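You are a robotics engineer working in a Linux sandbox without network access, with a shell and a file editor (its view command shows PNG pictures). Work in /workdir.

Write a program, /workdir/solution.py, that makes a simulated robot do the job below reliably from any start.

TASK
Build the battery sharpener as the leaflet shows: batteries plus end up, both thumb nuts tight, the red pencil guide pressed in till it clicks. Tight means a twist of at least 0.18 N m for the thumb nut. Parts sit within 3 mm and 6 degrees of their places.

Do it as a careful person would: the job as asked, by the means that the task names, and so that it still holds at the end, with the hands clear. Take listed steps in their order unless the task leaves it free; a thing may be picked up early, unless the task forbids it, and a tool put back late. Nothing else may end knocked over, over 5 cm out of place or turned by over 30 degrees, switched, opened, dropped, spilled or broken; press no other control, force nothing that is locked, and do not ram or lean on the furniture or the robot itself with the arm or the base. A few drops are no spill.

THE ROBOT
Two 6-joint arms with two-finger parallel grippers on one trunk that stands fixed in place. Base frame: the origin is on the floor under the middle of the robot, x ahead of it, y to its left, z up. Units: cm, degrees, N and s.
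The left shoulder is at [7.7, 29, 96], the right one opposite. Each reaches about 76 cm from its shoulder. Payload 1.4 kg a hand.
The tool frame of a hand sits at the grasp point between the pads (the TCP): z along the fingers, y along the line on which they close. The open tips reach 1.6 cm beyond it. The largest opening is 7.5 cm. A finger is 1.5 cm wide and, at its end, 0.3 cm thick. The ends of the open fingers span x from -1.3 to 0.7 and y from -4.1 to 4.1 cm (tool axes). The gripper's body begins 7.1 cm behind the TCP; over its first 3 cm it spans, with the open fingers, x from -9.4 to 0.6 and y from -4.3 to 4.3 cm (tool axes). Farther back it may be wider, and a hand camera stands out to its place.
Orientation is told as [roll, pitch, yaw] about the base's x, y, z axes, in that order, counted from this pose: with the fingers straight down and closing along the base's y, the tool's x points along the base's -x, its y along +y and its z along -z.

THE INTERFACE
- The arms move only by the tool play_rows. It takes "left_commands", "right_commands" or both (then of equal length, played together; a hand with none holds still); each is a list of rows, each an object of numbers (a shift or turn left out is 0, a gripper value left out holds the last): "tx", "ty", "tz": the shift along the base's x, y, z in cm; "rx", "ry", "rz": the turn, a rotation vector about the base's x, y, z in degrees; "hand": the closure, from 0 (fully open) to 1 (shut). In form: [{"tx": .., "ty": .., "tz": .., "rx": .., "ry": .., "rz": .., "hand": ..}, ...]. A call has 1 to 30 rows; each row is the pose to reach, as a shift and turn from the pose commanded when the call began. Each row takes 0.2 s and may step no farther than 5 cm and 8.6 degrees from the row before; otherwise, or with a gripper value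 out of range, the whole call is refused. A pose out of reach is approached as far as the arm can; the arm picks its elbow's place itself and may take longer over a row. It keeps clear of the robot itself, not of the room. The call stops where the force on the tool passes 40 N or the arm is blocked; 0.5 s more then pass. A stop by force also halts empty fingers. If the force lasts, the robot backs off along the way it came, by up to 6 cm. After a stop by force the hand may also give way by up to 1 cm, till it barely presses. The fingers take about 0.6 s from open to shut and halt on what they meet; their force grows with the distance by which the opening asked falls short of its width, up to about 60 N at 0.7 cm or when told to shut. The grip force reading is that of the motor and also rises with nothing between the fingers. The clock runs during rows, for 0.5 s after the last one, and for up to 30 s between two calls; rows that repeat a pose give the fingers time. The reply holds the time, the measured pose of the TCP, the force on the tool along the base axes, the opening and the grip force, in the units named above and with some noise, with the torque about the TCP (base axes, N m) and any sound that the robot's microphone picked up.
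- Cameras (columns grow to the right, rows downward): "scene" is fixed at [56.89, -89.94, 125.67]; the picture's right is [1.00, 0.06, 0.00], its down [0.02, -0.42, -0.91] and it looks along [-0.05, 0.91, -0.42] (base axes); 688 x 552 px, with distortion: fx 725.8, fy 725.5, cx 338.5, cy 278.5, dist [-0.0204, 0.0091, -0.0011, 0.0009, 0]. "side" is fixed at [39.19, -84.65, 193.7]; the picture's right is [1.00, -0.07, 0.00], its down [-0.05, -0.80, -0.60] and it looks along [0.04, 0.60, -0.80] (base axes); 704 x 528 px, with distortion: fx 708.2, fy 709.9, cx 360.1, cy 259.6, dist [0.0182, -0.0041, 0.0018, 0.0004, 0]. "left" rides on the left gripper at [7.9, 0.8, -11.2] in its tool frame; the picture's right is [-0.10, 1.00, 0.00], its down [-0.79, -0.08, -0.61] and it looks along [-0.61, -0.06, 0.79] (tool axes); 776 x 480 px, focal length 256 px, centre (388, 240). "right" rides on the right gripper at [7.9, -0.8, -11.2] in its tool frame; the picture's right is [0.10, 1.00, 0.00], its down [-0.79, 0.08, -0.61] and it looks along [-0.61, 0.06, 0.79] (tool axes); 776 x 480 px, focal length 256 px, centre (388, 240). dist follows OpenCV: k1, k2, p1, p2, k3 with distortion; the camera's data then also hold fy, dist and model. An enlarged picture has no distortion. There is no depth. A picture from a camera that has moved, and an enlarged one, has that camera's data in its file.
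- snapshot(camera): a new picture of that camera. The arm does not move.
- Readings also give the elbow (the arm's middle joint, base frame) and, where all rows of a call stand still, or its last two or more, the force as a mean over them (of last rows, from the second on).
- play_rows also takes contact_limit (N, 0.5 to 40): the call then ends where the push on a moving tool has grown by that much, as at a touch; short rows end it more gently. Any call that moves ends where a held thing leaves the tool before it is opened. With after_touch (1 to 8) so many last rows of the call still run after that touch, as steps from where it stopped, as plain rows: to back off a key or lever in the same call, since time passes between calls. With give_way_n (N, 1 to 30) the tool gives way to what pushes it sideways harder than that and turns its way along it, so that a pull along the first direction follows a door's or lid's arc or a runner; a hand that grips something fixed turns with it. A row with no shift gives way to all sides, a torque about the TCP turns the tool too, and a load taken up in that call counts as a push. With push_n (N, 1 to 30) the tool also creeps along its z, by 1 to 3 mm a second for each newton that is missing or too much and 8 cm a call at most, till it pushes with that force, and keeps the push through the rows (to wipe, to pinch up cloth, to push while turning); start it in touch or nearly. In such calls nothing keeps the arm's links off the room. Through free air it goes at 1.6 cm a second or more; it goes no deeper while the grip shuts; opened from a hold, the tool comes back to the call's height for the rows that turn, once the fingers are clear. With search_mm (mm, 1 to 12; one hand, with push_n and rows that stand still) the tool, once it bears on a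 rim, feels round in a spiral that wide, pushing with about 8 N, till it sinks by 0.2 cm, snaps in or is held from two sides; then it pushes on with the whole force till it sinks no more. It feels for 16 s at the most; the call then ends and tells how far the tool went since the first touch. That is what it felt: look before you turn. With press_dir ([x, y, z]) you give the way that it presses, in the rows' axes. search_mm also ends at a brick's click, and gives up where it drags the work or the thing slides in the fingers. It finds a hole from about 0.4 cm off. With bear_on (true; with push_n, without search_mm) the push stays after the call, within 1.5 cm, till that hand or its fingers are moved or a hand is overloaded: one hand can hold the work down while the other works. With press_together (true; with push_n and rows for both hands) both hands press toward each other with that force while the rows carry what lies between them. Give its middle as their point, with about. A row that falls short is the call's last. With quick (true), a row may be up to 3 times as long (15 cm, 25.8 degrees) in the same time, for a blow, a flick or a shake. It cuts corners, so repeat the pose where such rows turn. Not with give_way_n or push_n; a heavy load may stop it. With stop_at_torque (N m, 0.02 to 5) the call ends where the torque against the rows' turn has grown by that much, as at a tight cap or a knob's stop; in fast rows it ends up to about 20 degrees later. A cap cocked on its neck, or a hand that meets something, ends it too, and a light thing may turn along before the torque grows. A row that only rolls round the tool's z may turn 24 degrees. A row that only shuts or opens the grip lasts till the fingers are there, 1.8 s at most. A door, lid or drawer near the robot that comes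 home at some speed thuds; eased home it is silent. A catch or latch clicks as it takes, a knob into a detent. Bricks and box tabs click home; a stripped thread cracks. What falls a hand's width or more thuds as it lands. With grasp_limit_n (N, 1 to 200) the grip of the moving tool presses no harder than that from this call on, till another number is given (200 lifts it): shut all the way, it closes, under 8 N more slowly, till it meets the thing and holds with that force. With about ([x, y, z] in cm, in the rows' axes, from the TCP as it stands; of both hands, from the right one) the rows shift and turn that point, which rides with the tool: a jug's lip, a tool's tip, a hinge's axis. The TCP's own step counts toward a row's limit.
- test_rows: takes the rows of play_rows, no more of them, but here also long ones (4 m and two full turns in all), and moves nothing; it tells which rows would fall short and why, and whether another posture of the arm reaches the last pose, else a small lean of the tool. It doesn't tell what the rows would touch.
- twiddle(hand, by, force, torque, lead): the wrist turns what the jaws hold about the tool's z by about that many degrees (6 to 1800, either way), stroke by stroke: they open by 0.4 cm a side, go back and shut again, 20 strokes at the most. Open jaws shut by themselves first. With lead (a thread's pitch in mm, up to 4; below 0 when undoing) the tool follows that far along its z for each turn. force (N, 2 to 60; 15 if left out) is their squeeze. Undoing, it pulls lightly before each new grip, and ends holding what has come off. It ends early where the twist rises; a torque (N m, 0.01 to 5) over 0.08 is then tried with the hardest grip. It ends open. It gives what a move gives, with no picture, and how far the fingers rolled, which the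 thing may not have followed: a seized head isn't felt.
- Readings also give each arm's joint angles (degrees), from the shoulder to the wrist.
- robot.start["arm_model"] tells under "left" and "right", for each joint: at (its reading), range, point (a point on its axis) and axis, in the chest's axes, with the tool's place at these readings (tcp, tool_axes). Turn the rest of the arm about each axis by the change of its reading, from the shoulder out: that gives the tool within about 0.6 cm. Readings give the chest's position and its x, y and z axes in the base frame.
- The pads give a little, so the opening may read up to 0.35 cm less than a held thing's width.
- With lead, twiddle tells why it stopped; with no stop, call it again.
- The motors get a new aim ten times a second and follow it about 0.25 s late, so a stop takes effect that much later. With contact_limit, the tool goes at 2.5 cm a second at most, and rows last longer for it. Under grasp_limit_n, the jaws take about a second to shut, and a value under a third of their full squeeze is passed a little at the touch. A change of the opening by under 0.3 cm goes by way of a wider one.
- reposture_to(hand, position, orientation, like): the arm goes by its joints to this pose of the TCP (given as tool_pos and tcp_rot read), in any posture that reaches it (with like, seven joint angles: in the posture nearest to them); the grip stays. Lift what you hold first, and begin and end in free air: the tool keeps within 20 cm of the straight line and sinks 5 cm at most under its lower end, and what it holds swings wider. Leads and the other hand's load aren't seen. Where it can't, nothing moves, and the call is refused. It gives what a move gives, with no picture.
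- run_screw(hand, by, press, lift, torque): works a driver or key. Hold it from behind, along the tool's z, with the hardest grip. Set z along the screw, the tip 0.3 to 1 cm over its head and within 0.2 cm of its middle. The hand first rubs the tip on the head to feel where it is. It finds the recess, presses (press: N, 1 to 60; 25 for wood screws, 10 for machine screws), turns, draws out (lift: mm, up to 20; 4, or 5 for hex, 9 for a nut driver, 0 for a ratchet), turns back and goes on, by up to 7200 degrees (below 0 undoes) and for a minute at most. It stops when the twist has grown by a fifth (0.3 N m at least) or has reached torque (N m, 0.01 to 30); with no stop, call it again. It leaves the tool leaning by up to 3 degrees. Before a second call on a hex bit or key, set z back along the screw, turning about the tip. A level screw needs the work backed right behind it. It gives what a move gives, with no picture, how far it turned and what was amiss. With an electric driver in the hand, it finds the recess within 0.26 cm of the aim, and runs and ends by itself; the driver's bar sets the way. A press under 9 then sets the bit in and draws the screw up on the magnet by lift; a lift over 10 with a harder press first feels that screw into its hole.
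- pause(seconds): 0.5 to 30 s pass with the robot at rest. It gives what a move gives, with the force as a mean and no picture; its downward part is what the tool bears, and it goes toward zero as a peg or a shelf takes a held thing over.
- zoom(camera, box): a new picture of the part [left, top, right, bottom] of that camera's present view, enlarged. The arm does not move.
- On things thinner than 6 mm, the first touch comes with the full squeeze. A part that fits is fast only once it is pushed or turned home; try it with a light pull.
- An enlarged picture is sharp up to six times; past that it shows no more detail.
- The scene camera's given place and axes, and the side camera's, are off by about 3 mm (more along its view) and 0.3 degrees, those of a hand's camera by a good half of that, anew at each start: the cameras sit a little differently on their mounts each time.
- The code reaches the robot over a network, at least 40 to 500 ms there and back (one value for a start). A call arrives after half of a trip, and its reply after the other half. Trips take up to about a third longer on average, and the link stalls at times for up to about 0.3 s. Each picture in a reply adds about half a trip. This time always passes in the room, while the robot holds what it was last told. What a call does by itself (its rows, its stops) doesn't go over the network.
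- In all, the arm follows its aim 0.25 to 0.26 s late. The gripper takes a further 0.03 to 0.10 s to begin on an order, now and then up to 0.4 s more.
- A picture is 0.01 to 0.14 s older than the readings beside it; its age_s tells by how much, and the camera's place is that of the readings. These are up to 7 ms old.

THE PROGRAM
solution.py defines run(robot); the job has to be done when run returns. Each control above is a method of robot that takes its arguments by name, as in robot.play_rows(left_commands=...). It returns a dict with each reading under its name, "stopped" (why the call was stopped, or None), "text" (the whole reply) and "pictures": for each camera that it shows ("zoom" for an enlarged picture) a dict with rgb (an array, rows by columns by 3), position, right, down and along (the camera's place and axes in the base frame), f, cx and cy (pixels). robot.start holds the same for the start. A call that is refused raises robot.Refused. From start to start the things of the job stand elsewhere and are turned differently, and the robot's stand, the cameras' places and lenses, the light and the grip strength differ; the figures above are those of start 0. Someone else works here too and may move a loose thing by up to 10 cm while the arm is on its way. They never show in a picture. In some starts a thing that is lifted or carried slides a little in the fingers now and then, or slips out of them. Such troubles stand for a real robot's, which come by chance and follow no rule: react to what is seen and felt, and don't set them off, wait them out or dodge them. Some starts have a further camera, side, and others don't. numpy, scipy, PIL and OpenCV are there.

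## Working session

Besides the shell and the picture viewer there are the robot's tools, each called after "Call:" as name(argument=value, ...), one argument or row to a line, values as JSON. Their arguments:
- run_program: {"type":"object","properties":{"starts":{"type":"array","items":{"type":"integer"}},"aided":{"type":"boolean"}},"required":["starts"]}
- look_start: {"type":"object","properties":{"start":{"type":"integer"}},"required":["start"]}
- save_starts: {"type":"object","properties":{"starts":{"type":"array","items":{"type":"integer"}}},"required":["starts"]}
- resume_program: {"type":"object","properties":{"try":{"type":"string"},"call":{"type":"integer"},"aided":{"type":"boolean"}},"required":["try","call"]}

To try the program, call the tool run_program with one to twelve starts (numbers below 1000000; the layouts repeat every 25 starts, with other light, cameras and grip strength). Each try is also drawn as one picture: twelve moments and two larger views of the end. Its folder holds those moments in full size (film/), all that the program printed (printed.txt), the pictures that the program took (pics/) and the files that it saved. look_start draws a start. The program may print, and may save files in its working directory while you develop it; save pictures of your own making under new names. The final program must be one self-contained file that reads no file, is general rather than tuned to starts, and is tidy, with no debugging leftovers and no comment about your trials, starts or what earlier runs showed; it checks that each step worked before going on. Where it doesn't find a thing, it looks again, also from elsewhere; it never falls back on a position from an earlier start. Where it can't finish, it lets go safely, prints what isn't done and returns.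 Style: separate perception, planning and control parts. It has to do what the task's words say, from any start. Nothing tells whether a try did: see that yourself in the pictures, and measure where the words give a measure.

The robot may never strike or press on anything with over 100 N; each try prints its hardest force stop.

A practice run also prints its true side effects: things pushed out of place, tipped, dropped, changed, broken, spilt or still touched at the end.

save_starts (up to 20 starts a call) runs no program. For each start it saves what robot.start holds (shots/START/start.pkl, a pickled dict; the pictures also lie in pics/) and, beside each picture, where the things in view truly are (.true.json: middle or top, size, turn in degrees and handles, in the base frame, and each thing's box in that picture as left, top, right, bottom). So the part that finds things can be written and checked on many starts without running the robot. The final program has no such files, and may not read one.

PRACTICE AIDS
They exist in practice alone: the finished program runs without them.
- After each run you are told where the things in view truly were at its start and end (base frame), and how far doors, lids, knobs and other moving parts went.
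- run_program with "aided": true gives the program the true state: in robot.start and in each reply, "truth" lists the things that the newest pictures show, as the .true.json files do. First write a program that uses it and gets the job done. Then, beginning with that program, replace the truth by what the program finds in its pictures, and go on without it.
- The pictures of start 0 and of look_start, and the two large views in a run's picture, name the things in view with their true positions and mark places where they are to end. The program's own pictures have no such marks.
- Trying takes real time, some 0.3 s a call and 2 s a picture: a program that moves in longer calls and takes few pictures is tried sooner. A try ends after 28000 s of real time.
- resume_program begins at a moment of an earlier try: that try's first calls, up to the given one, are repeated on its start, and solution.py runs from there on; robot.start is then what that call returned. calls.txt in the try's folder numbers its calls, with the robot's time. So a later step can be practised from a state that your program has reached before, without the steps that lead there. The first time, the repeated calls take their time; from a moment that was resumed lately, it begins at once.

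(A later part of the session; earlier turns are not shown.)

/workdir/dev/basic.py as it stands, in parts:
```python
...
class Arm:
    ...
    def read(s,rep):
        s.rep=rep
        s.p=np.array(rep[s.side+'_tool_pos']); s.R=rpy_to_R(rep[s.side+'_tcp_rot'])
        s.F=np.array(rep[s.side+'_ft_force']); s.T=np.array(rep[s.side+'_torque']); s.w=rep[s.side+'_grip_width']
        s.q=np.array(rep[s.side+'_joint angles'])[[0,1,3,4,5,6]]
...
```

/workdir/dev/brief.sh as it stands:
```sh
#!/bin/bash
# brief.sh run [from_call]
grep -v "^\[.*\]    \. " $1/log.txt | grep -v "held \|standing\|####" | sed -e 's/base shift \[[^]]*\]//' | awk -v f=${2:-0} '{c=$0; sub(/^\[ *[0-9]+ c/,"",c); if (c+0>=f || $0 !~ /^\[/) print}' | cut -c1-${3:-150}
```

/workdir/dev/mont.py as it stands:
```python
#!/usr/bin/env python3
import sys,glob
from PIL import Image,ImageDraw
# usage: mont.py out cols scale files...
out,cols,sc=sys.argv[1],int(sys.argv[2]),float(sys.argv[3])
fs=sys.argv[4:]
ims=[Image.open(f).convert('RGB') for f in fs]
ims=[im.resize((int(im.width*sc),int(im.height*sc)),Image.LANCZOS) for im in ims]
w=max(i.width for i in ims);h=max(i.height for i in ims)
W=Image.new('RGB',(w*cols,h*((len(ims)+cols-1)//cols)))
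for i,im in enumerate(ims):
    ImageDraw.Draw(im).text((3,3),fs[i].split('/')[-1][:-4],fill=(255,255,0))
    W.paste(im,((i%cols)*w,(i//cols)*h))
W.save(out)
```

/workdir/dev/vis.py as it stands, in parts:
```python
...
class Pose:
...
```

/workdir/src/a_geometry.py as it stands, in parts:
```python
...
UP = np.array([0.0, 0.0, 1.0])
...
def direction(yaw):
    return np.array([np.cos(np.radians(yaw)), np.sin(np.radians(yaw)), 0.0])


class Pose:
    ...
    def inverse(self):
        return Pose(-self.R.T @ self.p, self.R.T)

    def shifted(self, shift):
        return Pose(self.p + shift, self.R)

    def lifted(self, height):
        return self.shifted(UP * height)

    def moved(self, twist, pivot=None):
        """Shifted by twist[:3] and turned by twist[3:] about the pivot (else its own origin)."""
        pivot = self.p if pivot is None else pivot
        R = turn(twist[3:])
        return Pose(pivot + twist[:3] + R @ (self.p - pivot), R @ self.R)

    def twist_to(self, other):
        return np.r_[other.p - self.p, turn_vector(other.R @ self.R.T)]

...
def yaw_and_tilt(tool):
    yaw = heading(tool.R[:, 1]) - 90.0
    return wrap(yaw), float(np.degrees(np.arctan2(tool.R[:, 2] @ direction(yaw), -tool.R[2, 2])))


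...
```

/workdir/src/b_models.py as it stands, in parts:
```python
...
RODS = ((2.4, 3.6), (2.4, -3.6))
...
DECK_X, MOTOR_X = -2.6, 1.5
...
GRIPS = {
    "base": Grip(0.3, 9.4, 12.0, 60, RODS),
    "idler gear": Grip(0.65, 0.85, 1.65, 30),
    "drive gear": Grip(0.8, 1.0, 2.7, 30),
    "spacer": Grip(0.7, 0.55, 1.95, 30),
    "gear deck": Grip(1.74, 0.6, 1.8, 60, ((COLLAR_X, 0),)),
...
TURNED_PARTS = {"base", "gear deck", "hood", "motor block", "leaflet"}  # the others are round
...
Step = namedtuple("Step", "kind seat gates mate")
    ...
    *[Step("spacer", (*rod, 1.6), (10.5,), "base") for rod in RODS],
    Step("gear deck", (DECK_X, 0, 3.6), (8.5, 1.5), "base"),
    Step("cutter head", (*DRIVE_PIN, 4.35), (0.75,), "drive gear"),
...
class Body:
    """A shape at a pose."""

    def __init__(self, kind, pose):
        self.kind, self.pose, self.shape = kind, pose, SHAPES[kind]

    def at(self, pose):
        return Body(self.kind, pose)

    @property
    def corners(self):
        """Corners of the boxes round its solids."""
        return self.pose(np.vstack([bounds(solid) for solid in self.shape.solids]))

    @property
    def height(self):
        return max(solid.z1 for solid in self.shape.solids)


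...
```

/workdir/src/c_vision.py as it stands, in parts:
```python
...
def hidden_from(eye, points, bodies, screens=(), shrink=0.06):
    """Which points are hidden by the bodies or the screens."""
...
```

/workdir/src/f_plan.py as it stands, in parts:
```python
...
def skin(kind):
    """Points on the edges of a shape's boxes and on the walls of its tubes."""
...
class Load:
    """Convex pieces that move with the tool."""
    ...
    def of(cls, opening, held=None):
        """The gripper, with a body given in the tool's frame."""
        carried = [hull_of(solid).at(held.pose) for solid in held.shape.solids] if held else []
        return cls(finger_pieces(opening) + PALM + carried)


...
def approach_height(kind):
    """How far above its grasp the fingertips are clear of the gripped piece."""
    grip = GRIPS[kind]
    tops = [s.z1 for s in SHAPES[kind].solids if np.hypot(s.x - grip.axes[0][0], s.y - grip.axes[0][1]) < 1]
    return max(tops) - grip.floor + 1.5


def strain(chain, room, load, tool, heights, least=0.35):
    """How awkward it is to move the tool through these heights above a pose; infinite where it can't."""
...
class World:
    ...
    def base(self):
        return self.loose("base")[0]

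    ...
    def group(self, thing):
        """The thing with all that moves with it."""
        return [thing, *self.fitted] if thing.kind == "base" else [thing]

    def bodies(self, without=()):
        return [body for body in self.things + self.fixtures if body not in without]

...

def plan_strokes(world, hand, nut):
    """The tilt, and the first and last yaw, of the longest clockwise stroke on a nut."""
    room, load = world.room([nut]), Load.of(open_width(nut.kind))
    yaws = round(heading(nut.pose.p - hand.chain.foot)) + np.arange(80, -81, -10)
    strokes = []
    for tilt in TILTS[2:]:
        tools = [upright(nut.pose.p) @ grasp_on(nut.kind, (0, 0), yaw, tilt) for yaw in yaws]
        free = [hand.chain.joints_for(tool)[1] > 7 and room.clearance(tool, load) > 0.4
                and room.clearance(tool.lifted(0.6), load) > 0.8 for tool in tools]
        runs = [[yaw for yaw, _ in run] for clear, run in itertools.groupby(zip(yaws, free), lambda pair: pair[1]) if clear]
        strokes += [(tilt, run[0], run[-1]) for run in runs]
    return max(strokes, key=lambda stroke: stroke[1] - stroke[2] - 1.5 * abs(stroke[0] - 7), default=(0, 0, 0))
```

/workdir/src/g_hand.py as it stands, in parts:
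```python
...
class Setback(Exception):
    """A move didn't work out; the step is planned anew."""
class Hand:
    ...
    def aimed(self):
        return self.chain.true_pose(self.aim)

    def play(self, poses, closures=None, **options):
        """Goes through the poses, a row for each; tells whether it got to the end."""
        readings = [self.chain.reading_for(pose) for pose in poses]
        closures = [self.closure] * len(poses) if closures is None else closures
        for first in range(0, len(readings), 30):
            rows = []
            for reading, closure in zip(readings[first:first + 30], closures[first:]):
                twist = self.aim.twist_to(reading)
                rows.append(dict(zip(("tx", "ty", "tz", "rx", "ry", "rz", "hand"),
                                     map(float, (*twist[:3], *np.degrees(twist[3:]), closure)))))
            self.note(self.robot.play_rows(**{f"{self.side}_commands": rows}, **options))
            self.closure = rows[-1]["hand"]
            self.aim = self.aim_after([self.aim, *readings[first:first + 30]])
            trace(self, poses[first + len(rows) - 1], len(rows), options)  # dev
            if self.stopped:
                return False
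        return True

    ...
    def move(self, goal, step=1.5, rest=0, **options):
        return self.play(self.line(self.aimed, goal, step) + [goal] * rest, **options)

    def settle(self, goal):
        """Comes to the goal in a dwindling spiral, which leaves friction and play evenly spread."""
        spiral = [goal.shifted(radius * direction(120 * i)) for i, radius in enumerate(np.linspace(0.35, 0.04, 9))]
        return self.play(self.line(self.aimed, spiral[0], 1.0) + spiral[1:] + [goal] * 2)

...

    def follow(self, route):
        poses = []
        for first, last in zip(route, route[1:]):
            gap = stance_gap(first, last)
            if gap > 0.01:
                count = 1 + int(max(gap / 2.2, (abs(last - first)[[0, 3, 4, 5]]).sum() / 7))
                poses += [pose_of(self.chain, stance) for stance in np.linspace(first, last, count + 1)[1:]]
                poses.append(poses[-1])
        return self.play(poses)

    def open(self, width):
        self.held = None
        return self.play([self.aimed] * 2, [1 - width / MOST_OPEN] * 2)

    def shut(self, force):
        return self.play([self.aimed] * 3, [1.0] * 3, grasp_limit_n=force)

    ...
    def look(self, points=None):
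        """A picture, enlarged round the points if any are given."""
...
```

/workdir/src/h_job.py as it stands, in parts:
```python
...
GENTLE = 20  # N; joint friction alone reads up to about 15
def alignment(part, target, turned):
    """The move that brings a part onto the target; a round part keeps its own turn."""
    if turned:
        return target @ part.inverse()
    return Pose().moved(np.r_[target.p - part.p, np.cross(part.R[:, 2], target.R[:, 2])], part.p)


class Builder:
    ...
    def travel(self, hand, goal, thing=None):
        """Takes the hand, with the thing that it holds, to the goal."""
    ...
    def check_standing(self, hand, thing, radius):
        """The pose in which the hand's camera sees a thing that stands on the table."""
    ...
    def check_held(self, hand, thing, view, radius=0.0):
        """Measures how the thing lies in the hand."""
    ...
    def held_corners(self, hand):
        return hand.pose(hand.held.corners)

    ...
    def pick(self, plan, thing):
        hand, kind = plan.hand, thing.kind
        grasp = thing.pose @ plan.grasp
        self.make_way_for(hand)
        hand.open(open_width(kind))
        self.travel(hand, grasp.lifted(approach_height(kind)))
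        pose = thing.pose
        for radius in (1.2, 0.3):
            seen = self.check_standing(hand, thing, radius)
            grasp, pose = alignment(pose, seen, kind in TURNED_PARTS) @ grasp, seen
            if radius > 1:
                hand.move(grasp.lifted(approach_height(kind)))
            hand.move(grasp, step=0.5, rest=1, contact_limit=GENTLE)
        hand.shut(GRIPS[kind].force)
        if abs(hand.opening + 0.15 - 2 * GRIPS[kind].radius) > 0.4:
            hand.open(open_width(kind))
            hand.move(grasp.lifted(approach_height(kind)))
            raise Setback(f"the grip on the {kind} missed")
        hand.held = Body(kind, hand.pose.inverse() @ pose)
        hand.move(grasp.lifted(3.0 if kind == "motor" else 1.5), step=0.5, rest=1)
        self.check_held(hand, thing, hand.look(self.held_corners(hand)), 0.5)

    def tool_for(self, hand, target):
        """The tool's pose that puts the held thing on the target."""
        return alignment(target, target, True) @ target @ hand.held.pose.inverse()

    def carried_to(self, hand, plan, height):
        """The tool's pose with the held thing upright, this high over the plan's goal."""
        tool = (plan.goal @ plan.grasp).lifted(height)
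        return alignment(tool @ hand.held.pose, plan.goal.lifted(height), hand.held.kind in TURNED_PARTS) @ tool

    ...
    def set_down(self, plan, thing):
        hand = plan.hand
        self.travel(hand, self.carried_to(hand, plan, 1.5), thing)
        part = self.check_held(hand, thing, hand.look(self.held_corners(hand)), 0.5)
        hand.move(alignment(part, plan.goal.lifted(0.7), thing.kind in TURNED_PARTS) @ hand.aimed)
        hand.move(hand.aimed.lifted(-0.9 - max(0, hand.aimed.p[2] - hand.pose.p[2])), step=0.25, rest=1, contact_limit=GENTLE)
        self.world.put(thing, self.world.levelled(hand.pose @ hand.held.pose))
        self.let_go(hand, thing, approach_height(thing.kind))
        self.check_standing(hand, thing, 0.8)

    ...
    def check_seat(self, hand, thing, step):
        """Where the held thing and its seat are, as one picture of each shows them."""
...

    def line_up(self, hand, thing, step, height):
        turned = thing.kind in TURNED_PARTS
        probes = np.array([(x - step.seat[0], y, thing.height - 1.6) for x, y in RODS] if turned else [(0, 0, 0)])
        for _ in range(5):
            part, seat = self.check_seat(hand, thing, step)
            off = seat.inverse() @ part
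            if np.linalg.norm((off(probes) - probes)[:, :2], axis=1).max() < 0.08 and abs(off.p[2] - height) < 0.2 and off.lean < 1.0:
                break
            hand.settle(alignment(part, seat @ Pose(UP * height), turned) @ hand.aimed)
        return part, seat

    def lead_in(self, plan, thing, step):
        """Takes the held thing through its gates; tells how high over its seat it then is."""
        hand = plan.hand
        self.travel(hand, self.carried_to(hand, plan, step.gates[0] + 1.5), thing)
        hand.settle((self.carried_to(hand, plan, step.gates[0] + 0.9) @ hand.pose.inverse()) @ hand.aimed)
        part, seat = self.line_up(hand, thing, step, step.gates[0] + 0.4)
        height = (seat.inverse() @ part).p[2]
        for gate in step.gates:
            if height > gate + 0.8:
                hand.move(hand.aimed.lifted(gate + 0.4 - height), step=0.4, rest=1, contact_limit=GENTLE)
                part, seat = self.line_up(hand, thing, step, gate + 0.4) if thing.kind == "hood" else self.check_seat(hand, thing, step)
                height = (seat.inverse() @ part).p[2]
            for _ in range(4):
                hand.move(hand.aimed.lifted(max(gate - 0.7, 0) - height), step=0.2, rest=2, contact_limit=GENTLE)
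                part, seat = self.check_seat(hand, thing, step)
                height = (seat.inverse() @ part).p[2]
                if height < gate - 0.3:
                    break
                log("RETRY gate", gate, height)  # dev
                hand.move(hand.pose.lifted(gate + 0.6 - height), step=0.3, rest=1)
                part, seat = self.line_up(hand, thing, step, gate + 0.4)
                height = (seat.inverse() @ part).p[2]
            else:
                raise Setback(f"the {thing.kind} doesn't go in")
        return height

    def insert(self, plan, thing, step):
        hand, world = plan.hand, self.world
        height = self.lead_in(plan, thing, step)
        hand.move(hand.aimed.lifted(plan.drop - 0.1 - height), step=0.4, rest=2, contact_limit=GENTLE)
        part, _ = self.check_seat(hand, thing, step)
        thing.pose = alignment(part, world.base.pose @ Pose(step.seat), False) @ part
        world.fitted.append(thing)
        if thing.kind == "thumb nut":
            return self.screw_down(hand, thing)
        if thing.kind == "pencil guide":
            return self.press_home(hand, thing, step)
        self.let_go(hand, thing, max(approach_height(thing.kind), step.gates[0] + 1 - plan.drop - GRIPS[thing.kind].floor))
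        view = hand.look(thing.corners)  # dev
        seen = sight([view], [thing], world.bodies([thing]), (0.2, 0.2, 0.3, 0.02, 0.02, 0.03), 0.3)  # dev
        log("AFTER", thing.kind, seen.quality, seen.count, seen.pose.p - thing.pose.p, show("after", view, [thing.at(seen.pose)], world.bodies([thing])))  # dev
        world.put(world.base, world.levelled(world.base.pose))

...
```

Call:
run_program(
  starts=[3,0,9],
  aided=true,
)

```text
start 3: the program ran to its end; ended at 529 s after 321 calls; force stops 20, the hardest at 61 N; side effects: bs deck is still touched; picture: runs/013_start3/film.png
truly, at the start (base frame, cm): sharpener base middle [51.5, -9.6, 80.0], turned -76.0 degrees; drive gear middle [39.7, 5.0, 75.7], turned -84.0 degrees; idler gear middle [29.5, 6.3, 74.8], turned -66.0 degrees; spacer middle [46.0, 6.5, 75.0], turned -82.0 degrees; spacer middle [48.5, 18.3, 75.0], turned -74.0 degrees; spacer middle [35.0, 23.2, 75.0], turned -91.0 degrees; gear deck middle [61.3, 19.5, 74.9], turned -73.0 degrees; motor middle [48.3, 31.7, 77.8], turned -106.0 degrees; cutter head middle [30.4, -19.5, 77.0], turned -62.0 degrees; shavings cup middle [32.7, -34.0, 76.7], turned -69.0 degrees; ring gear middle [33.6, -45.9, 74.7], turned -79.0 degrees; battery middle [57.2, -24.4, 76.5], turned -121.0 degrees; battery middle [45.0, -23.7, 76.5], turned -123.0 degrees; sharpener hood middle [57.3, -38.8, 79.4], turned -74.0 degrees; thumb nut middle [44.4, -34.9, 74.7], turned -78.0 degrees; thumb nut middle [44.4, -45.3, 74.7], turned -71.0 degrees
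truly, at the end (base frame, cm): sharpener base middle [39.6, -8.9, 80.0], turned -90.0 degrees; drive gear middle [39.6, -4.5, 77.3], turned -80.0 degrees; idler gear middle [39.6, -8.4, 76.4], turned 60.0 degrees; spacer middle [39.6, -0.6, 76.6], turned -128.0 degrees; spacer middle [43.2, -11.3, 76.6], turned -127.0 degrees; spacer middle [36.0, -11.3, 76.6], turned -139.0 degrees; gear deck middle [39.5, -6.3, 80.3], turned -90.0 degrees; motor middle [48.3, 31.7, 77.8], turned -106.0 degrees; cutter head middle [30.4, -19.5, 77.0], turned -62.0 degrees; shavings cup middle [32.7, -34.0, 76.7], turned -69.0 degrees; ring gear middle [33.6, -45.9, 74.7], turned -79.0 degrees; battery middle [57.2, -24.4, 76.5], turned -121.0 degrees; battery middle [45.0, -23.7, 76.5], turned -123.0 degrees; sharpener hood middle [57.3, -38.8, 79.4], turned -74.0 degrees; thumb nut middle [44.4, -34.9, 74.7], turned -78.0 degrees; thumb nut middle [44.4, -45.3, 74.7], turned -71.0 degrees

start 0: the program ran to its end; ended at 322 s after 154 calls; force stops 0; side effects: none; picture: runs/013_start0/film.png
truly, at the start (base frame, cm): sharpener base middle [44.9, 5.2, 80.0], turned -24.0 degrees; drive gear middle [24.8, 8.6, 75.7], turned -75.0 degrees; idler gear middle [23.8, 30.6, 74.8], turned -38.0 degrees; spacer middle [31.1, 3.1, 75.0], turned -38.0 degrees; spacer middle [27.8, 16.7, 75.0], turned -27.0 degrees; spacer middle [18.9, 13.0, 75.0], turned -48.0 degrees; gear deck middle [37.0, 26.9, 74.9], turned -28.0 degrees; motor middle [23.6, 39.0, 77.8], turned -38.0 degrees; cutter head middle [41.3, -13.9, 77.0], turned -19.0 degrees; shavings cup middle [51.4, -13.5, 76.7], turned -34.0 degrees; ring gear middle [61.2, -24.9, 74.7], turned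 -29.0 degrees; battery middle [59.3, 7.2, 76.5], turned -16.0 degrees; battery middle [64.2, 1.7, 76.5], turned -25.0 degrees; sharpener hood middle [75.8, -6.5, 79.4], turned -39.0 degrees; thumb nut middle [63.5, -17.2, 74.7], turned -19.0 degrees; thumb nut middle [70.2, -18.5, 74.7], turned -36.0 degrees
truly, at the end (base frame, cm): sharpener base middle [41.3, 3.1, 80.0], turned -90.0 degrees; drive gear middle [41.4, 7.5, 77.3], turned -100.0 degrees; idler gear middle [41.3, 3.6, 76.4], turned 19.0 degrees; spacer middle [41.4, 11.3, 76.6], turned -59.0 degrees; spacer middle [44.9, 0.7, 76.6], turned -38.0 degrees; spacer middle [18.9, 13.0, 75.0], turned -48.0 degrees; gear deck middle [37.0, 26.9, 74.9], turned -28.0 degrees; motor middle [23.6, 39.0, 77.8], turned -38.0 degrees; cutter head middle [41.3, -13.9, 77.0], turned -19.0 degrees; shavings cup middle [51.4, -13.5, 76.7], turned -34.0 degrees; ring gear middle [61.2, -24.9, 74.7], turned -29.0 degrees; battery middle [59.3, 7.2, 76.5], turned -16.0 degrees; battery middle [64.2, 1.7, 76.5], turned -25.0 degrees; sharpener hood middle [75.8, -6.5, 79.4], turned -39.0 degrees; thumb nut middle [63.5, -17.2, 74.7], turned -19.0 degrees; thumb nut middle [70.2, -18.5, 74.7], turned -36.0 degrees

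start 9: the program ran to its end; ended at 371 s after 231 calls; force stops 0; side effects: bs spacer is still touched; picture: runs/013_start9/film.png
truly, at the start (base frame, cm): sharpener base middle [56.8, 1.9, 80.0], turned -90.0 degrees; drive gear middle [39.5, 11.0, 75.7], turned -117.0 degrees; idler gear middle [43.7, 21.4, 74.8], turned -128.0 degrees; spacer middle [48.6, 10.6, 75.0], turned -106.0 degrees; spacer middle [62.8, 20.5, 75.0], turned -57.0 degrees; spacer middle [67.4, 21.1, 75.0], turned -70.0 degrees; gear deck middle [64.0, 32.1, 74.9], turned -78.0 degrees; motor middle [51.6, 43.2, 77.8], turned -99.0 degrees; cutter head middle [50.9, -11.0, 77.0], turned -101.0 degrees; shavings cup middle [44.5, -20.5, 76.7], turned -119.0 degrees; ring gear middle [46.4, -28.9, 74.7], turned -88.0 degrees; battery middle [57.7, -12.6, 76.5], turned -64.0 degrees; battery middle [52.8, -22.7, 76.5], turned -87.0 degrees; sharpener hood middle [65.0, -25.9, 79.4], turned -89.0 degrees; thumb nut middle [53.4, -30.2, 74.7], turned -115.0 degrees; thumb nut middle [53.2, -38.4, 74.7], turned -91.0 degrees
truly, at the end (base frame, cm): sharpener base middle [42.7, -4.5, 80.0], turned -100.0 degrees; drive gear middle [43.5, -0.2, 77.3], turned -130.0 degrees; idler gear middle [42.8, -4.0, 76.4], turned -61.0 degrees; spacer middle [44.2, 3.6, 76.6], turned -160.0 degrees; spacer middle [45.8, -7.5, 76.6], turned -120.0 degrees; spacer middle [38.8, -6.3, 87.5], turned -131.0 degrees; gear deck middle [64.0, 32.1, 74.9], turned -78.0 degrees; motor middle [51.6, 43.2, 77.8], turned -99.0 degrees; cutter head middle [50.9, -11.0, 77.0], turned -101.0 degrees; shavings cup middle [44.5, -20.5, 76.7], turned -119.0 degrees; ring gear middle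 [46.4, -28.9, 74.7], turned -88.0 degrees; battery middle [57.7, -12.6, 76.5], turned -64.0 degrees; battery middle [52.8, -22.7, 76.5], turned -87.0 degrees; sharpener hood middle [65.0, -25.9, 79.4], turned -89.0 degrees; thumb nut middle [53.4, -30.2, 74.7], turned -115.0 degrees; thumb nut middle [53.2, -38.4, 74.7], turned -91.0 degrees
```

```bash
cd /workdir; echo 3; dev/brief.sh runs/013_start3 0 150 | grep -v "frame q" | cut -c7- | head -90
```

```text
3
c1] mount left 0.90 [ 0.03 -0.09 -0.17 -0.15  0.09  0.13]
c2] mount right 0.89 [ 0.16  0.09 -0.32  0.02  0.05  0.07]
c2] == base to [40. -9. 74.] -90.00 left 0.72 (-46.0, 42.0)
c20] == idler gear direct right 1.30 [54.  0.] [90.  0.] 0
c27] SETBACK the idler gear isn't where it was
c34] == idler gear direct right 3.16 [-40.   0.] [90.  0.] 0
c50] OFF [ 0.36 -0.34  2.43] lean 0.55 yaw 145.64
c53] OFF [-0.1  -0.09  2.03] lean 0.33 yaw 145.83
c56] OFF [-0.07  0.18  2.13] lean 0.26 yaw 145.77
c59] OFF [-0.03 -0.05  1.91] lean 0.18 yaw 145.83
c62] OFF [-0.03 -0.03  1.11] lean 0.29 yaw 145.84
c65] OFF [-0.06 -0.02 -0.08] lean 0.36 yaw 145.86
c68] AFTER idler gear 0.72 252 [-0.02  0.05  0.01] 22
c68] == drive gear direct right 0.10 [46. 14.] [50. 14.] 0
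c82] OFF [-0.04  0.06  2.82] lean 0.95 yaw 8.04
c85] OFF [ 0.03 -0.02  2.1 ] lean 0.12 yaw 7.98
c88] OFF [-0.    0.02  1.24] lean 0.20 yaw 7.95
c91] OFF [-0.01  0.02  0.  ] lean 0.36 yaw 8.02
c94] AFTER drive gear 0.73 376 [ 0.1  -0.04  0.21] 34
c94] == spacer direct left 2.09 [-32.   7.] [-80.   7.] 0
c110] OFF [-0.17 -0.23  3.26] lean 0.83 yaw -39.65
c113] OFF [0.05 0.14 3.39] lean 0.33 yaw -39.72
c116] OFF [ 0.   -0.17  3.09] lean 0.12 yaw -39.81
c119] OFF [-0.16  0.04  3.15] lean 0.41 yaw -39.61
c122] OFF [ 0.15 -0.04  3.26] lean 0.15 yaw -39.88
c126] OFF [-0.    0.04  2.18] lean 0.17 yaw -39.75
c129] OFF [ 0.03  0.02 -0.07] lean 1.63 yaw -39.83
c132] AFTER spacer 0.69 278 [-0.02 -0.15 -0.08] 52
c132] == spacer direct left 4.47 [-14.  28.] [-60.  28.] 1.50
c146] OFF [-0.21  0.06 11.12] lean 0.35 yaw -30.02
c149] OFF [ 0.04  0.07 11.16] lean 0.24 yaw -30.02
c152] OFF [-0.01 -0.09 10.6 ] lean 0.31 yaw -30.15
c155] OFF [ 0.05 -0.02 10.92] lean 0.22 yaw -30.09
c158] OFF [ 0.05 -0.02  9.93] lean 0.30 yaw -30.08
c161] OFF [0.03 0.01 1.56] lean 1.22 yaw -30.17
c164] AFTER spacer 0.74 271 [-0.01 -0.03  0.18] 68
c164] == spacer direct left 3.82 [-11.  21.] [-60.  21.] 2.00
c178] OFF [-0.06 -0.08 11.19] lean 0.70 yaw -49.96
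c181] OFF [-0.06  0.06 10.84] lean 0.29 yaw -49.74
c184] OFF [ 0.1   0.04 11.1 ] lean 0.61 yaw -49.81
c187] OFF [ 0.01 -0.09 10.72] lean 0.54 yaw -50.01
c190] OFF [-0.08 -0.01 10.85] lean 0.17 yaw -49.90
c194] OFF [ 0.04  0.02 10.02] lean 0.20 yaw -49.93
c197] OFF [0.01 0.01 1.92] lean 0.09 yaw -49.86
c200] AFTER spacer 0.75 254 [ 0.02 -0.07  0.16] 86
c200] == gear deck [35.5 10.5 74. ] left 1.58 [-33.  28.] [-25.  28.] 0
c217] == gear deck direct right 1.93 [25.  7.] [0. 7.] 0.00
c233] OFF [0.14 0.3  9.23] lean 0.40 yaw -0.01
c236] OFF [-0.15 -0.02  9.  ] lean 0.38 yaw 0.07
c239] OFF [-0.01 -0.06  8.91] lean 0.14 yaw 0.11
c242] OFF [ 0.04 -0.14  7.88] lean 0.27 yaw 0.08
c245] OFF [ 0.05 -0.13  7.37] lean 0.29 yaw 0.11
c248] OFF [ 0.07 -0.14  7.36] lean 0.42 yaw 0.11
c248] RETRY gate 1.50 7.36
c251] OFF [ 0.07 -0.13  7.38] lean 0.07 yaw 0.10
c254] OFF [ 0.08 -0.12  7.43] lean 0.25 yaw 0.08
c257] OFF [ 0.09 -0.09  7.49] lean 0.76 yaw -0.01
c260] OFF [ 0.06 -0.13  7.5 ] lean 1.18 yaw 0.09
c263] OFF [ 0.08 -0.1   7.53] lean 1.46 yaw 0.05
c267] OFF [ 0.06 -0.11  7.57] lean 2.05 yaw 0.06
c267] RETRY gate 1.50 7.57
c270] OFF [ 0.09 -0.1   7.63] lean 2.26 yaw -0.03
c273] OFF [ 0.07 -0.12  7.62] lean 2.39 yaw 0.04
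c276] OFF [ 0.03 -0.17  7.6 ] lean 2.13 yaw 0.11
c279] OFF [ 0.08 -0.1   7.61] lean 2.15 yaw 0.07
c282] OFF [ 0.02 -0.12  7.56] lean 1.99 yaw 0.12
c286] OFF [ 0.07 -0.14  7.6 ] lean 2.31 yaw 0.18
c286] RETRY gate 1.50 7.60
c289] OFF [ 0.12 -0.13  7.65] lean 2.85 yaw 0.25
c292] OFF [ 0.04 -0.15  7.58] lean 2.40 yaw 0.35
c295] OFF [ 0.07 -0.12  7.57] lean 1.84 yaw 0.32
c298] OFF [ 0.01 -0.16  7.55] lean 1.96 yaw 0.42
c301] OFF [ 0.07 -0.09  7.58] lean 1.87 yaw 0.34
c305] OFF [ 0.05 -0.13  7.54] lean 1.99 yaw 0.47
c305] RETRY gate 1.50 7.54
c308] OFF [ 0.06 -0.11  7.58] lean 2.15 yaw 0.45
c311] OFF [ 0.03 -0.14  6.57] lean 2.23 yaw 0.46
c314] OFF [ 0.07 -0.12  1.99] lean 0.23 yaw -0.04
c317] OFF [ 0.07 -0.12  1.78] lean 0.59 yaw -0.08
c320] OFF [ 0.07 -0.14  1.97] lean 0.16 yaw 0.05
c321] SETBACK the gear deck doesn't go in
```

```bash
cd /workdir; echo 0;  dev/brief.sh runs/013_start0 120 170 | grep -v "frame q"| tail -22; echo 9;  dev/brief.sh runs/013_start9 150 150 | cut -c7- | tail -42
```

```text
0
[ 270 c123] OFF [-0.11 -0.07 11.2 ] lean 0.38 yaw 79.93
[ 277 c126] OFF [ 0.1   0.02 10.99] lean 0.17 yaw 79.92
[ 282 c129] OFF [-0.01 -0.01 10.92] lean 0.28 yaw 79.93
[ 287 c132] OFF [-0.01 -0.02  9.86] lean 0.38 yaw 79.94
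[ 298 c135] OFF [0.02 0.05 2.48] lean 0.28 yaw 79.99
[ 303 c138] AFTER spacer 0.76 246 [-0.02  0.04  0.14] 56
[ 323 c138] == spacer [46.  22.5 74. ] left 5.24 [-8. -8.] [-10.  -8.] 0
[ 338 c141] SETBACK the spacer isn't where it was
[ 378 c146] == spacer [46.  22.5 74. ] left 5.24 [-8. -8.] [-10.  -8.] 0
[ 397 c149] SETBACK the spacer isn't where it was
9
c166] OFF [ 0.03 -0.02  1.32] lean 1.06 yaw -19.08
c169] AFTER spacer 0.74 279 [0.   0.07 0.13] 69
c169] == spacer direct left 5.23 [-10.  35.] [-70.  35.] 1.00
c183] frame q 0.79 530 shift [-0.03  0.12  0.09 -0.18  0.45  0.1 ] 74
c183] OFF [ 0.11  0.12 11.36] lean 0.78 yaw -29.82
c186] frame q 0.78 534 shift [-0.04 -0.    0.03  0.14  0.1  -0.05] 76
c186] OFF [-0.1  -0.07 10.79] lean 0.42 yaw -29.88
c189] frame q 0.79 537 shift [ 0.05  0.05  0.03  0.01 -0.02  0.11] 78
c189] OFF [ 0.06 -0.06 10.86] lean 0.22 yaw -30.08
c192] frame q 0.79 540 shift [-0.11 -0.03 -0.14  0.16  0.13 -0.06] 80
c192] OFF [ 0.02 -0.01 10.34] lean 0.35 yaw -29.87
c192] RETRY gate 10.50 10.34
c195] frame q 0.79 539 shift [ 0.03 -0.12  0.12 -0.32 -0.26 -0.12] 82
c195] OFF [ 0.03 -0.05 10.79] lean 0.49 yaw -29.86
c198] frame q 0.80 538 shift [-0.03  0.11 -0.1   0.26  0.25  0.06] 84
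c198] OFF [ 0.05 -0.01 10.37] lean 0.34 yaw -29.84
c198] RETRY gate 10.50 10.37
c201] frame q 0.80 535 shift [ 0.13  0.01  0.06 -0.24 -0.26  0.08] 86
c201] OFF [ 0.08  0.08 10.89] lean 0.41 yaw -29.87
c204] frame q 0.80 533 shift [-0.04 -0.02  0.01 -0.    0.04 -0.01] 88
c204] OFF [ 0.05 -0.15 10.96] lean 0.32 yaw -30.38
c207] frame q 0.79 532 shift [-0.04 -0.03  0.01  0.01  0.03 -0.06] 90
c207] OFF [ 0.   -0.01 10.9 ] lean 0.22 yaw -30.12
c210] frame q 0.80 539 shift [-0.03  0.04 -0.11  0.23  0.22  0.01] 92
c210] OFF [ 0.02 -0.   10.35] lean 0.32 yaw -30.08
c210] RETRY gate 10.50 10.35
c213] frame q 0.79 540 shift [ 0.04 -0.03  0.13 -0.1  -0.11  0.02] 94
c213] OFF [ 0.04  0.01 10.81] lean 0.58 yaw -30.14
c216] frame q 0.79 537 shift [-0.09 -0.01 -0.12  0.11  0.1  -0.09] 96
c216] OFF [ 0.05  0.01 10.37] lean 0.63 yaw -30.05
c216] RETRY gate 10.50 10.37
c219] frame q 0.79 541 shift [ 0.04 -0.07  0.11 -0.26 -0.26 -0.02] 98
c219] OFF [ 0.08 -0.01 10.87] lean 0.54 yaw -30.08
c222] frame q 0.80 536 shift [ 0.06  0.09 -0.01  0.03  0.04  0.11] 100
c222] OFF [ 0.11  0.   10.95] lean 0.05 yaw -30.44
c225] frame q 0.81 530 shift [ 0.05  0.02 -0.01 -0.02 -0.04  0.06] 102
c225] OFF [ 0.   -0.14 10.99] lean 0.16 yaw -30.42
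c228] frame q 0.80 533 shift [-0.01  0.03 -0.04  0.17  0.13 -0.01] 104
c228] OFF [ 0.05  0.15 10.91] lean 0.49 yaw -30.37
c231] frame q 0.79 534 shift [-0.02 -0.01  0.02  0.02  0.   -0.01] 106
c231] OFF [-0.03 -0.03 10.96] lean 0.05 yaw -30.32
c231] SETBACK the spacer doesn't go in
```

```bash
cd /workdir; grep -h "standing" runs/013_start0/log.txt | tail -2; grep -h "standing idler" runs/013_start3/log.txt; ls runs/013_start0/ov | tail -2;  python3 dev/mont.py /tmp/m.png 2 1 runs/013_start0/ov/057* runs/013_start3/ov/006* runs/013_start9/ov/079* runs/013_start3/ov/101*; grep -A8 "c189\] OFF" runs/013_start9/log.txt | cut -c1-190 | head -3;  awk '{c=$0; sub(/^\[ *[0-9]+ c/,"",c); if (c+0>=239 && c+0<249) print}' runs/013_start3/log.txt | grep "  \. " | cut -c1-220
```

```text
[ 338 c141] standing spacer q 0.00 0 shift [0. 0. 0.] lean 0.00 57
[ 397 c149] standing spacer q 0.00 0 shift [0. 0. 0.] lean 0.00 58
[  69 c27] standing idler gear q 0.02 227 shift [1.09 0.15 0.32] lean 0.24 6
[ 100 c38] standing idler gear q 0.82 250 shift [-0.4   0.4  -0.34] lean 0.44 7
[ 103 c41] standing idler gear q 0.72 258 shift [ 0.07  0.02 -0.34] lean 0.24 8
057_stand_spacer.jpg
058_stand_spacer.jpg
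[ 404 c189] OFF [ 0.06 -0.06 10.86] lean 0.22 yaw -30.08
[ 406 c190]    . l 8 to [38.64 -5.52 87.76] err [-0.05 -0.04  0.35] 0.3deg F [0. 1. 9.] T [ 0.1  -0.04  0.04] w 1.30 {'contact_limit': 20}  
[ 408 c192] held spacer q 0.62 227 change [-0.02 -0.    0.02 -0.    0.08  0.01] pinch [-0.16  0.    0.9 ] 79
[ 527 c240]    . r 8 to [ 39.34 -10.1   87.76] err [-0.13 -0.09 -0.04] 0.4deg F [-0.  0.  0.] T [-0.02  0.05  0.  ] w 3.42 {'contact_limit': 20}  
[ 533 c243]    . r 16 to [ 39.34 -10.1   81.79] err [-0.13 -0.12  5.38] 0.4deg F [-3. -2.  2.] T [-0.07  0.03  0.  ] w 3.42 {'contact_limit': 20} stopped in row 6 (right hand): the force on the tool changed by as much as
[ 539 c246]    . r 30 to [ 39.33 -10.1   81.19] err [-0.16 -0.07  5.96] 0.6deg F [-6. -3.  2.] T [-0.08 -0.06 -0.02] w 3.42 {'contact_limit': 20} stopped in row 7 (right hand): the force on the tool changed by as much as
```

View /tmp/m.png

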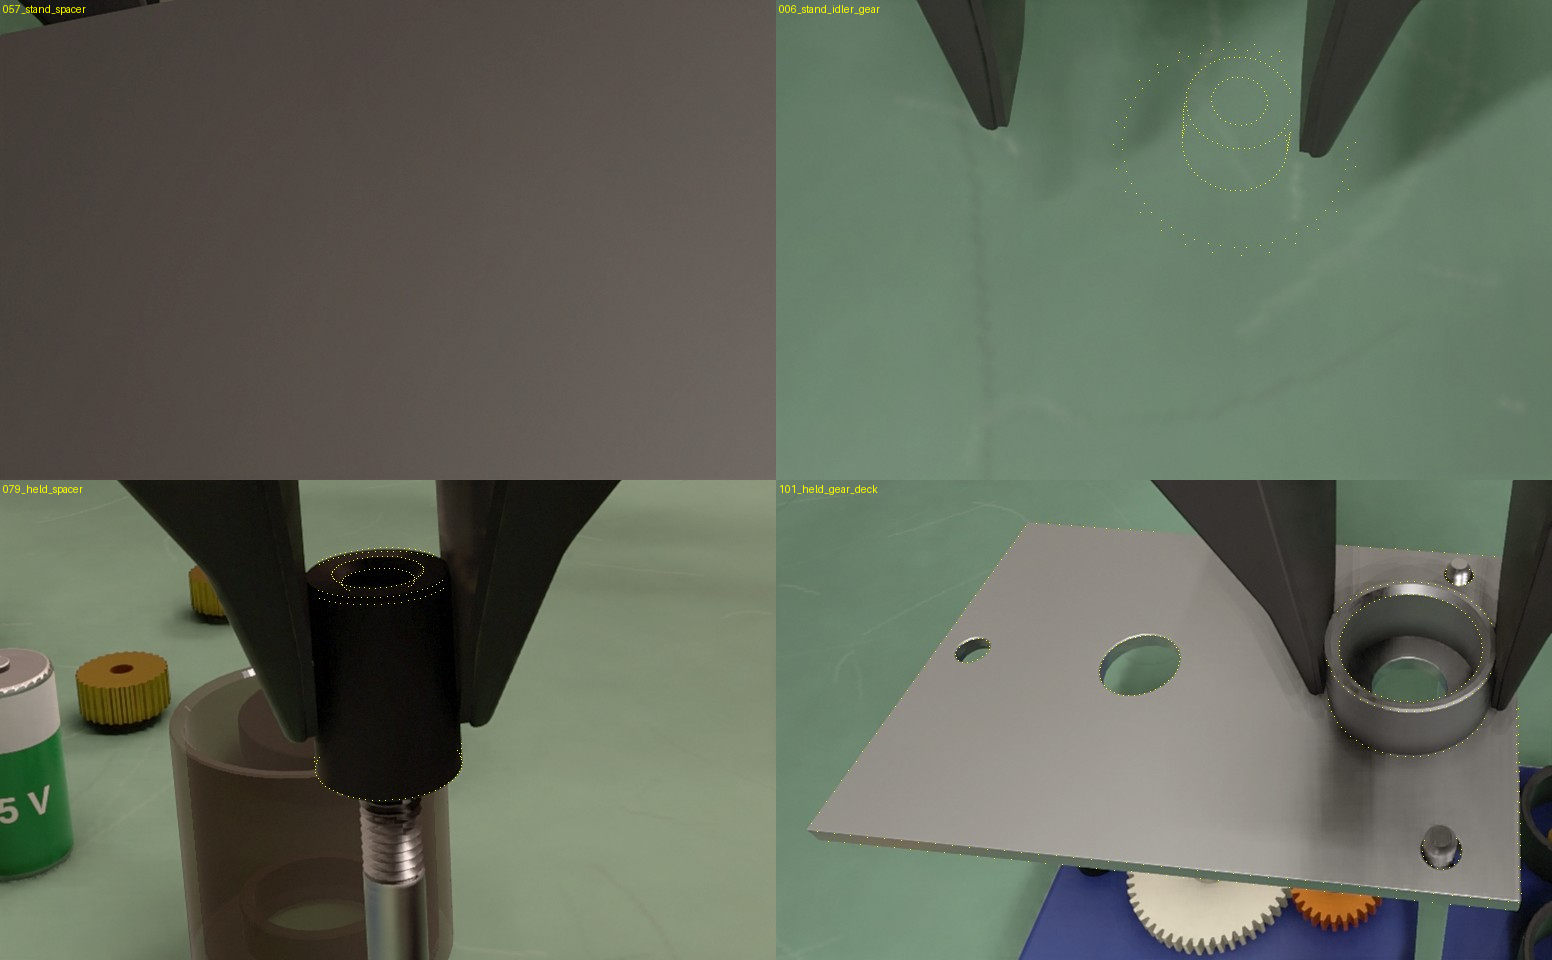

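```bash
cd /workdir; python3 - <<'E'
s=open('src/g_hand.py').read()
s=s.replace('''    def follow(self, route):''','''    def wiggle(self, pivot, sink, radius, rock, rows, **options):
        """Sinks while it circles, and rocks by so many degrees about the upright line through the pivot."""
        start, poses = self.aimed, []
        for row in range(1, rows + 1):
            circle = radius * min(1, row / 4, (rows - row) / 4) * direction(60 * row)
            turned = np.radians(rock) * np.sin(2 * np.pi * row / rows)
            poses.append(start.moved(np.r_[circle[:2], -sink * min(1, row / (rows - 4)), 0, 0, turned], pivot))
        return self.play(poses + poses[-1:], **options)

    def follow(self, route):''')
s=s.replace('''    def play(self, poses''','''    @property
    def pressing(self):
        """How far the hand is kept above its aim; a cm is some 10 N."""
        return max(0.0, self.pose.p[2] - self.aimed.p[2])

    def play(self, poses''')
open('src/g_hand.py','w').write(s)

s=open('src/f_plan.py').read()
s=s.replace('''def plan_strokes(''','''def unseen_share(world, hand, tool, thing):
    """How much of a thing the others hide from the hand's camera."""
    points = skin(thing.kind)
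    return hidden_from((tool @ hand.mount).p, thing.pose(points[::1 + len(points) // 40]), world.bodies(world.group(thing))).mean()


def plan_vantage(world, hand, thing, tool):
    """The tool's pose nearest to this one from which the hand's camera sees a thing well."""
    room, load, ahead = world.room(), Load.of(hand.opening), direction(yaw_and_tilt(tool)[0])
    poses = [tool.shifted(ahead * far + UP * high) for far in (0, 3, 6, 9) for high in (0, 3, 6)]
    poses = [tool] + [pose for pose in poses[1:] if strain(hand.chain, room, load, pose, [0], 1.0) < np.inf]
    return min(poses, key=lambda pose: max(0.3, unseen_share(world, hand, pose, thing)) + 0.02 * np.linalg.norm(pose.p - tool.p))


def plan_rocking(world, hand, thing, pivot, most):
    """By how many degrees, up to most, the hand can rock both ways about the upright line through the pivot."""
    room, load = world.room([thing]), Load.of(hand.opening)
    for degrees in np.linspace(0, most, 7)[1:]:
        for sign in (1, -1):
            tool = hand.pose.moved(np.radians([0, 0, 0, 0, 0, sign * degrees]), pivot)
            if strain(hand.chain, room, load, tool, [0, -0.5], 0.15) == np.inf:
                return degrees - most / 6
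    return most


def plan_strokes(''')
open('src/f_plan.py','w').write(s)

s=open('src/b_models.py').read()
s=s.replace('''Step("gear deck", (DECK_X, 0, 3.6), (8.5, 1.5), "base")''','''Step("gear deck", (DECK_X, 0, 3.6), (8.5, 7.3, 1.5), "base")''')
open('src/b_models.py','w').write(s)

s=open('src/h_job.py').read()
old=s[s.index("        self.travel(hand, grasp.lifted(approach_height(kind)))\n"):s.index("        hand.shut(GRIPS[kind].force)")]
new='''        over = grasp.lifted(approach_height(kind))
        self.travel(hand, plan_vantage(self.world, hand, thing, over))
        was, pose = thing.pose, self.check_standing(hand, thing, 1.2)
        grasp = alignment(was, pose, kind in TURNED_PARTS) @ grasp
        self.travel(hand, grasp.lifted(approach_height(kind)))
        hand.move(grasp, step=0.5, rest=1, contact_limit=GENTLE)
        if unseen_share(self.world, hand, grasp, thing) < 0.4:
            was, pose = pose, self.check_standing(hand, thing, 0.3)
            grasp = alignment(was, pose, kind in TURNED_PARTS) @ grasp
            hand.move(grasp, step=0.5, rest=1, contact_limit=GENTLE)
'''
s=s.replace(old,new)
s=s.replace('''        self.check_held(hand, thing, hand.look(self.held_corners(hand)), 0.5)

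    def tool_for(self, hand, target):
        """The tool's pose that puts the held thing on the target."""
        return alignment(target, target, True) @ target @ hand.held.pose.inverse()
''','''        if unseen_share(self.world, hand, grasp, thing) < 0.4:
            self.check_held(hand, thing, hand.look(self.held_corners(hand)), 0.5)
''')
s=s.replace("hand.move(hand.aimed.lifted(-0.9 - max(0, hand.aimed.p[2] - hand.pose.p[2])), step=0.25","hand.move(hand.aimed.lifted(-0.9 - max(0, hand.aimed.p[2] - hand.pose.p[2])), step=0.25")
old=s[s.index("    def line_up("):s.index("        thing.pose = alignment(part, world.base.pose @ Pose(step.seat), False) @ part")]
new='''    def line_up(self, hand, thing, step, height):
        """Brings the held thing over its seat; tells how high over it the thing then is."""
        turned = thing.kind in TURNED_PARTS
        probes = np.array([(x - step.seat[0], y, thing.height - 1.6) for x, y in RODS] if turned else [(0, 0, 0)])
        for gain in (1.0, 0.7, 0.5, 0.5, 0.0):
            part, seat = self.check_seat(hand, thing, step)
            off = seat.inverse() @ part
            miss = np.linalg.norm((off(probes) - probes)[:, :2], axis=1).max()
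            if not gain or (miss < 0.1 and abs(off.p[2] - height) < 0.25 and off.lean < 1.0):
                return off.p[2]
            better = alignment(part, seat @ Pose(UP * height), turned) @ hand.aimed
            hand.settle(hand.aimed.moved(hand.aimed.twist_to(better) * (gain if miss < 0.3 else 1.0)))

    def work_down(self, hand, thing, step, height, target, pace):
        """Lowers the held thing from this height over its seat to the target, feeling round where it bears on something."""
        stuck = 0
        while height > target + 0.3:
            pivot = (hand.pose @ hand.held.pose).p
            if stuck:
                log("STUCK", stuck, height)  # dev
                rock = 1.0 if thing.kind in TURNED_PARTS else plan_rocking(self.world, hand, thing, pivot, 12 * stuck)
                hand.wiggle(pivot, 0.6 - hand.pressing, 0.15 + 0.1 * (1 + (stuck - 1) % 3), min(rock, 36), 29, contact_limit=GENTLE)
            else:
                sink = height - target + 0.1 - hand.pressing
                hand.wiggle(pivot, sink, 0.15, 0, int(np.clip(6 + sink / pace, 10, 29)), contact_limit=GENTLE)
            part, seat = self.check_seat(hand, thing, step)
            height, before = (seat.inverse() @ part).p[2], height
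            stuck = 0 if height < before - 0.3 and hand.pressing < 0.3 else stuck + 1
            if stuck > 9:
                raise Setback(f"the {thing.kind} doesn't go in")
            if stuck in (4, 7):
                hand.move(hand.aimed.lifted(hand.pressing + 0.6), step=0.3, rest=1)
                height = self.line_up(hand, thing, step, height + 0.4) - 0.4
                hand.move(hand.aimed.lifted(-0.4), step=0.2)
        return height

    def lead_in(self, plan, thing, step):
        """Takes the held thing through its gates and down to where it is let go."""
        hand = plan.hand
        self.travel(hand, self.carried_to(hand, plan, step.gates[0] + 1.5), thing)
        hand.settle((self.carried_to(hand, plan, step.gates[0] + 0.9) @ hand.pose.inverse()) @ hand.aimed)
        height = self.line_up(hand, thing, step, step.gates[0] + 0.4)
        for gate in step.gates:
            if height > gate + 1.2:
                height = self.work_down(hand, thing, step, height, gate + 0.5, 0.3)
                if thing.kind == "hood":
                    height = self.line_up(hand, thing, step, gate + 0.4)
            height = self.work_down(hand, thing, step, height, max(gate - 0.7, plan.drop), 0.08)
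        self.work_down(hand, thing, step, height, plan.drop, 0.25)

    def insert(self, plan, thing, step):
        hand, world = plan.hand, self.world
        self.lead_in(plan, thing, step)
        part = hand.pose @ hand.held.pose
'''
s=s.replace(old,new)
open('src/h_job.py','w').write(s)
E
grep -n "def insert" -A14 src/h_job.py | head -20
```

```text
201:    def insert(self, plan, thing, step):
202-        hand, world = plan.hand, self.world
203-        self.lead_in(plan, thing, step)
204-        part = hand.pose @ hand.held.pose
205-        thing.pose = alignment(part, world.base.pose @ Pose(step.seat), False) @ part
206-        world.fitted.append(thing)
207-        if thing.kind == "thumb nut":
208-            return self.screw_down(hand, thing)
209-        if thing.kind == "pencil guide":
210-            return self.press_home(hand, thing, step)
211-        self.let_go(hand, thing, max(approach_height(thing.kind), step.gates[0] + 1 - plan.drop - GRIPS[thing.kind].floor))
212-        view = hand.look(thing.corners)  # dev
213-        seen = sight([view], [thing], world.bodies([thing]), (0.2, 0.2, 0.3, 0.02, 0.02, 0.03), 0.3)  # dev
214-        log("AFTER", thing.kind, seen.quality, seen.count, seen.pose.p - thing.pose.p, show("after", view, [thing.at(seen.pose)], world.bodies([thing])))  # dev
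215-        world.put(world.base, world.levelled(world.base.pose))
```

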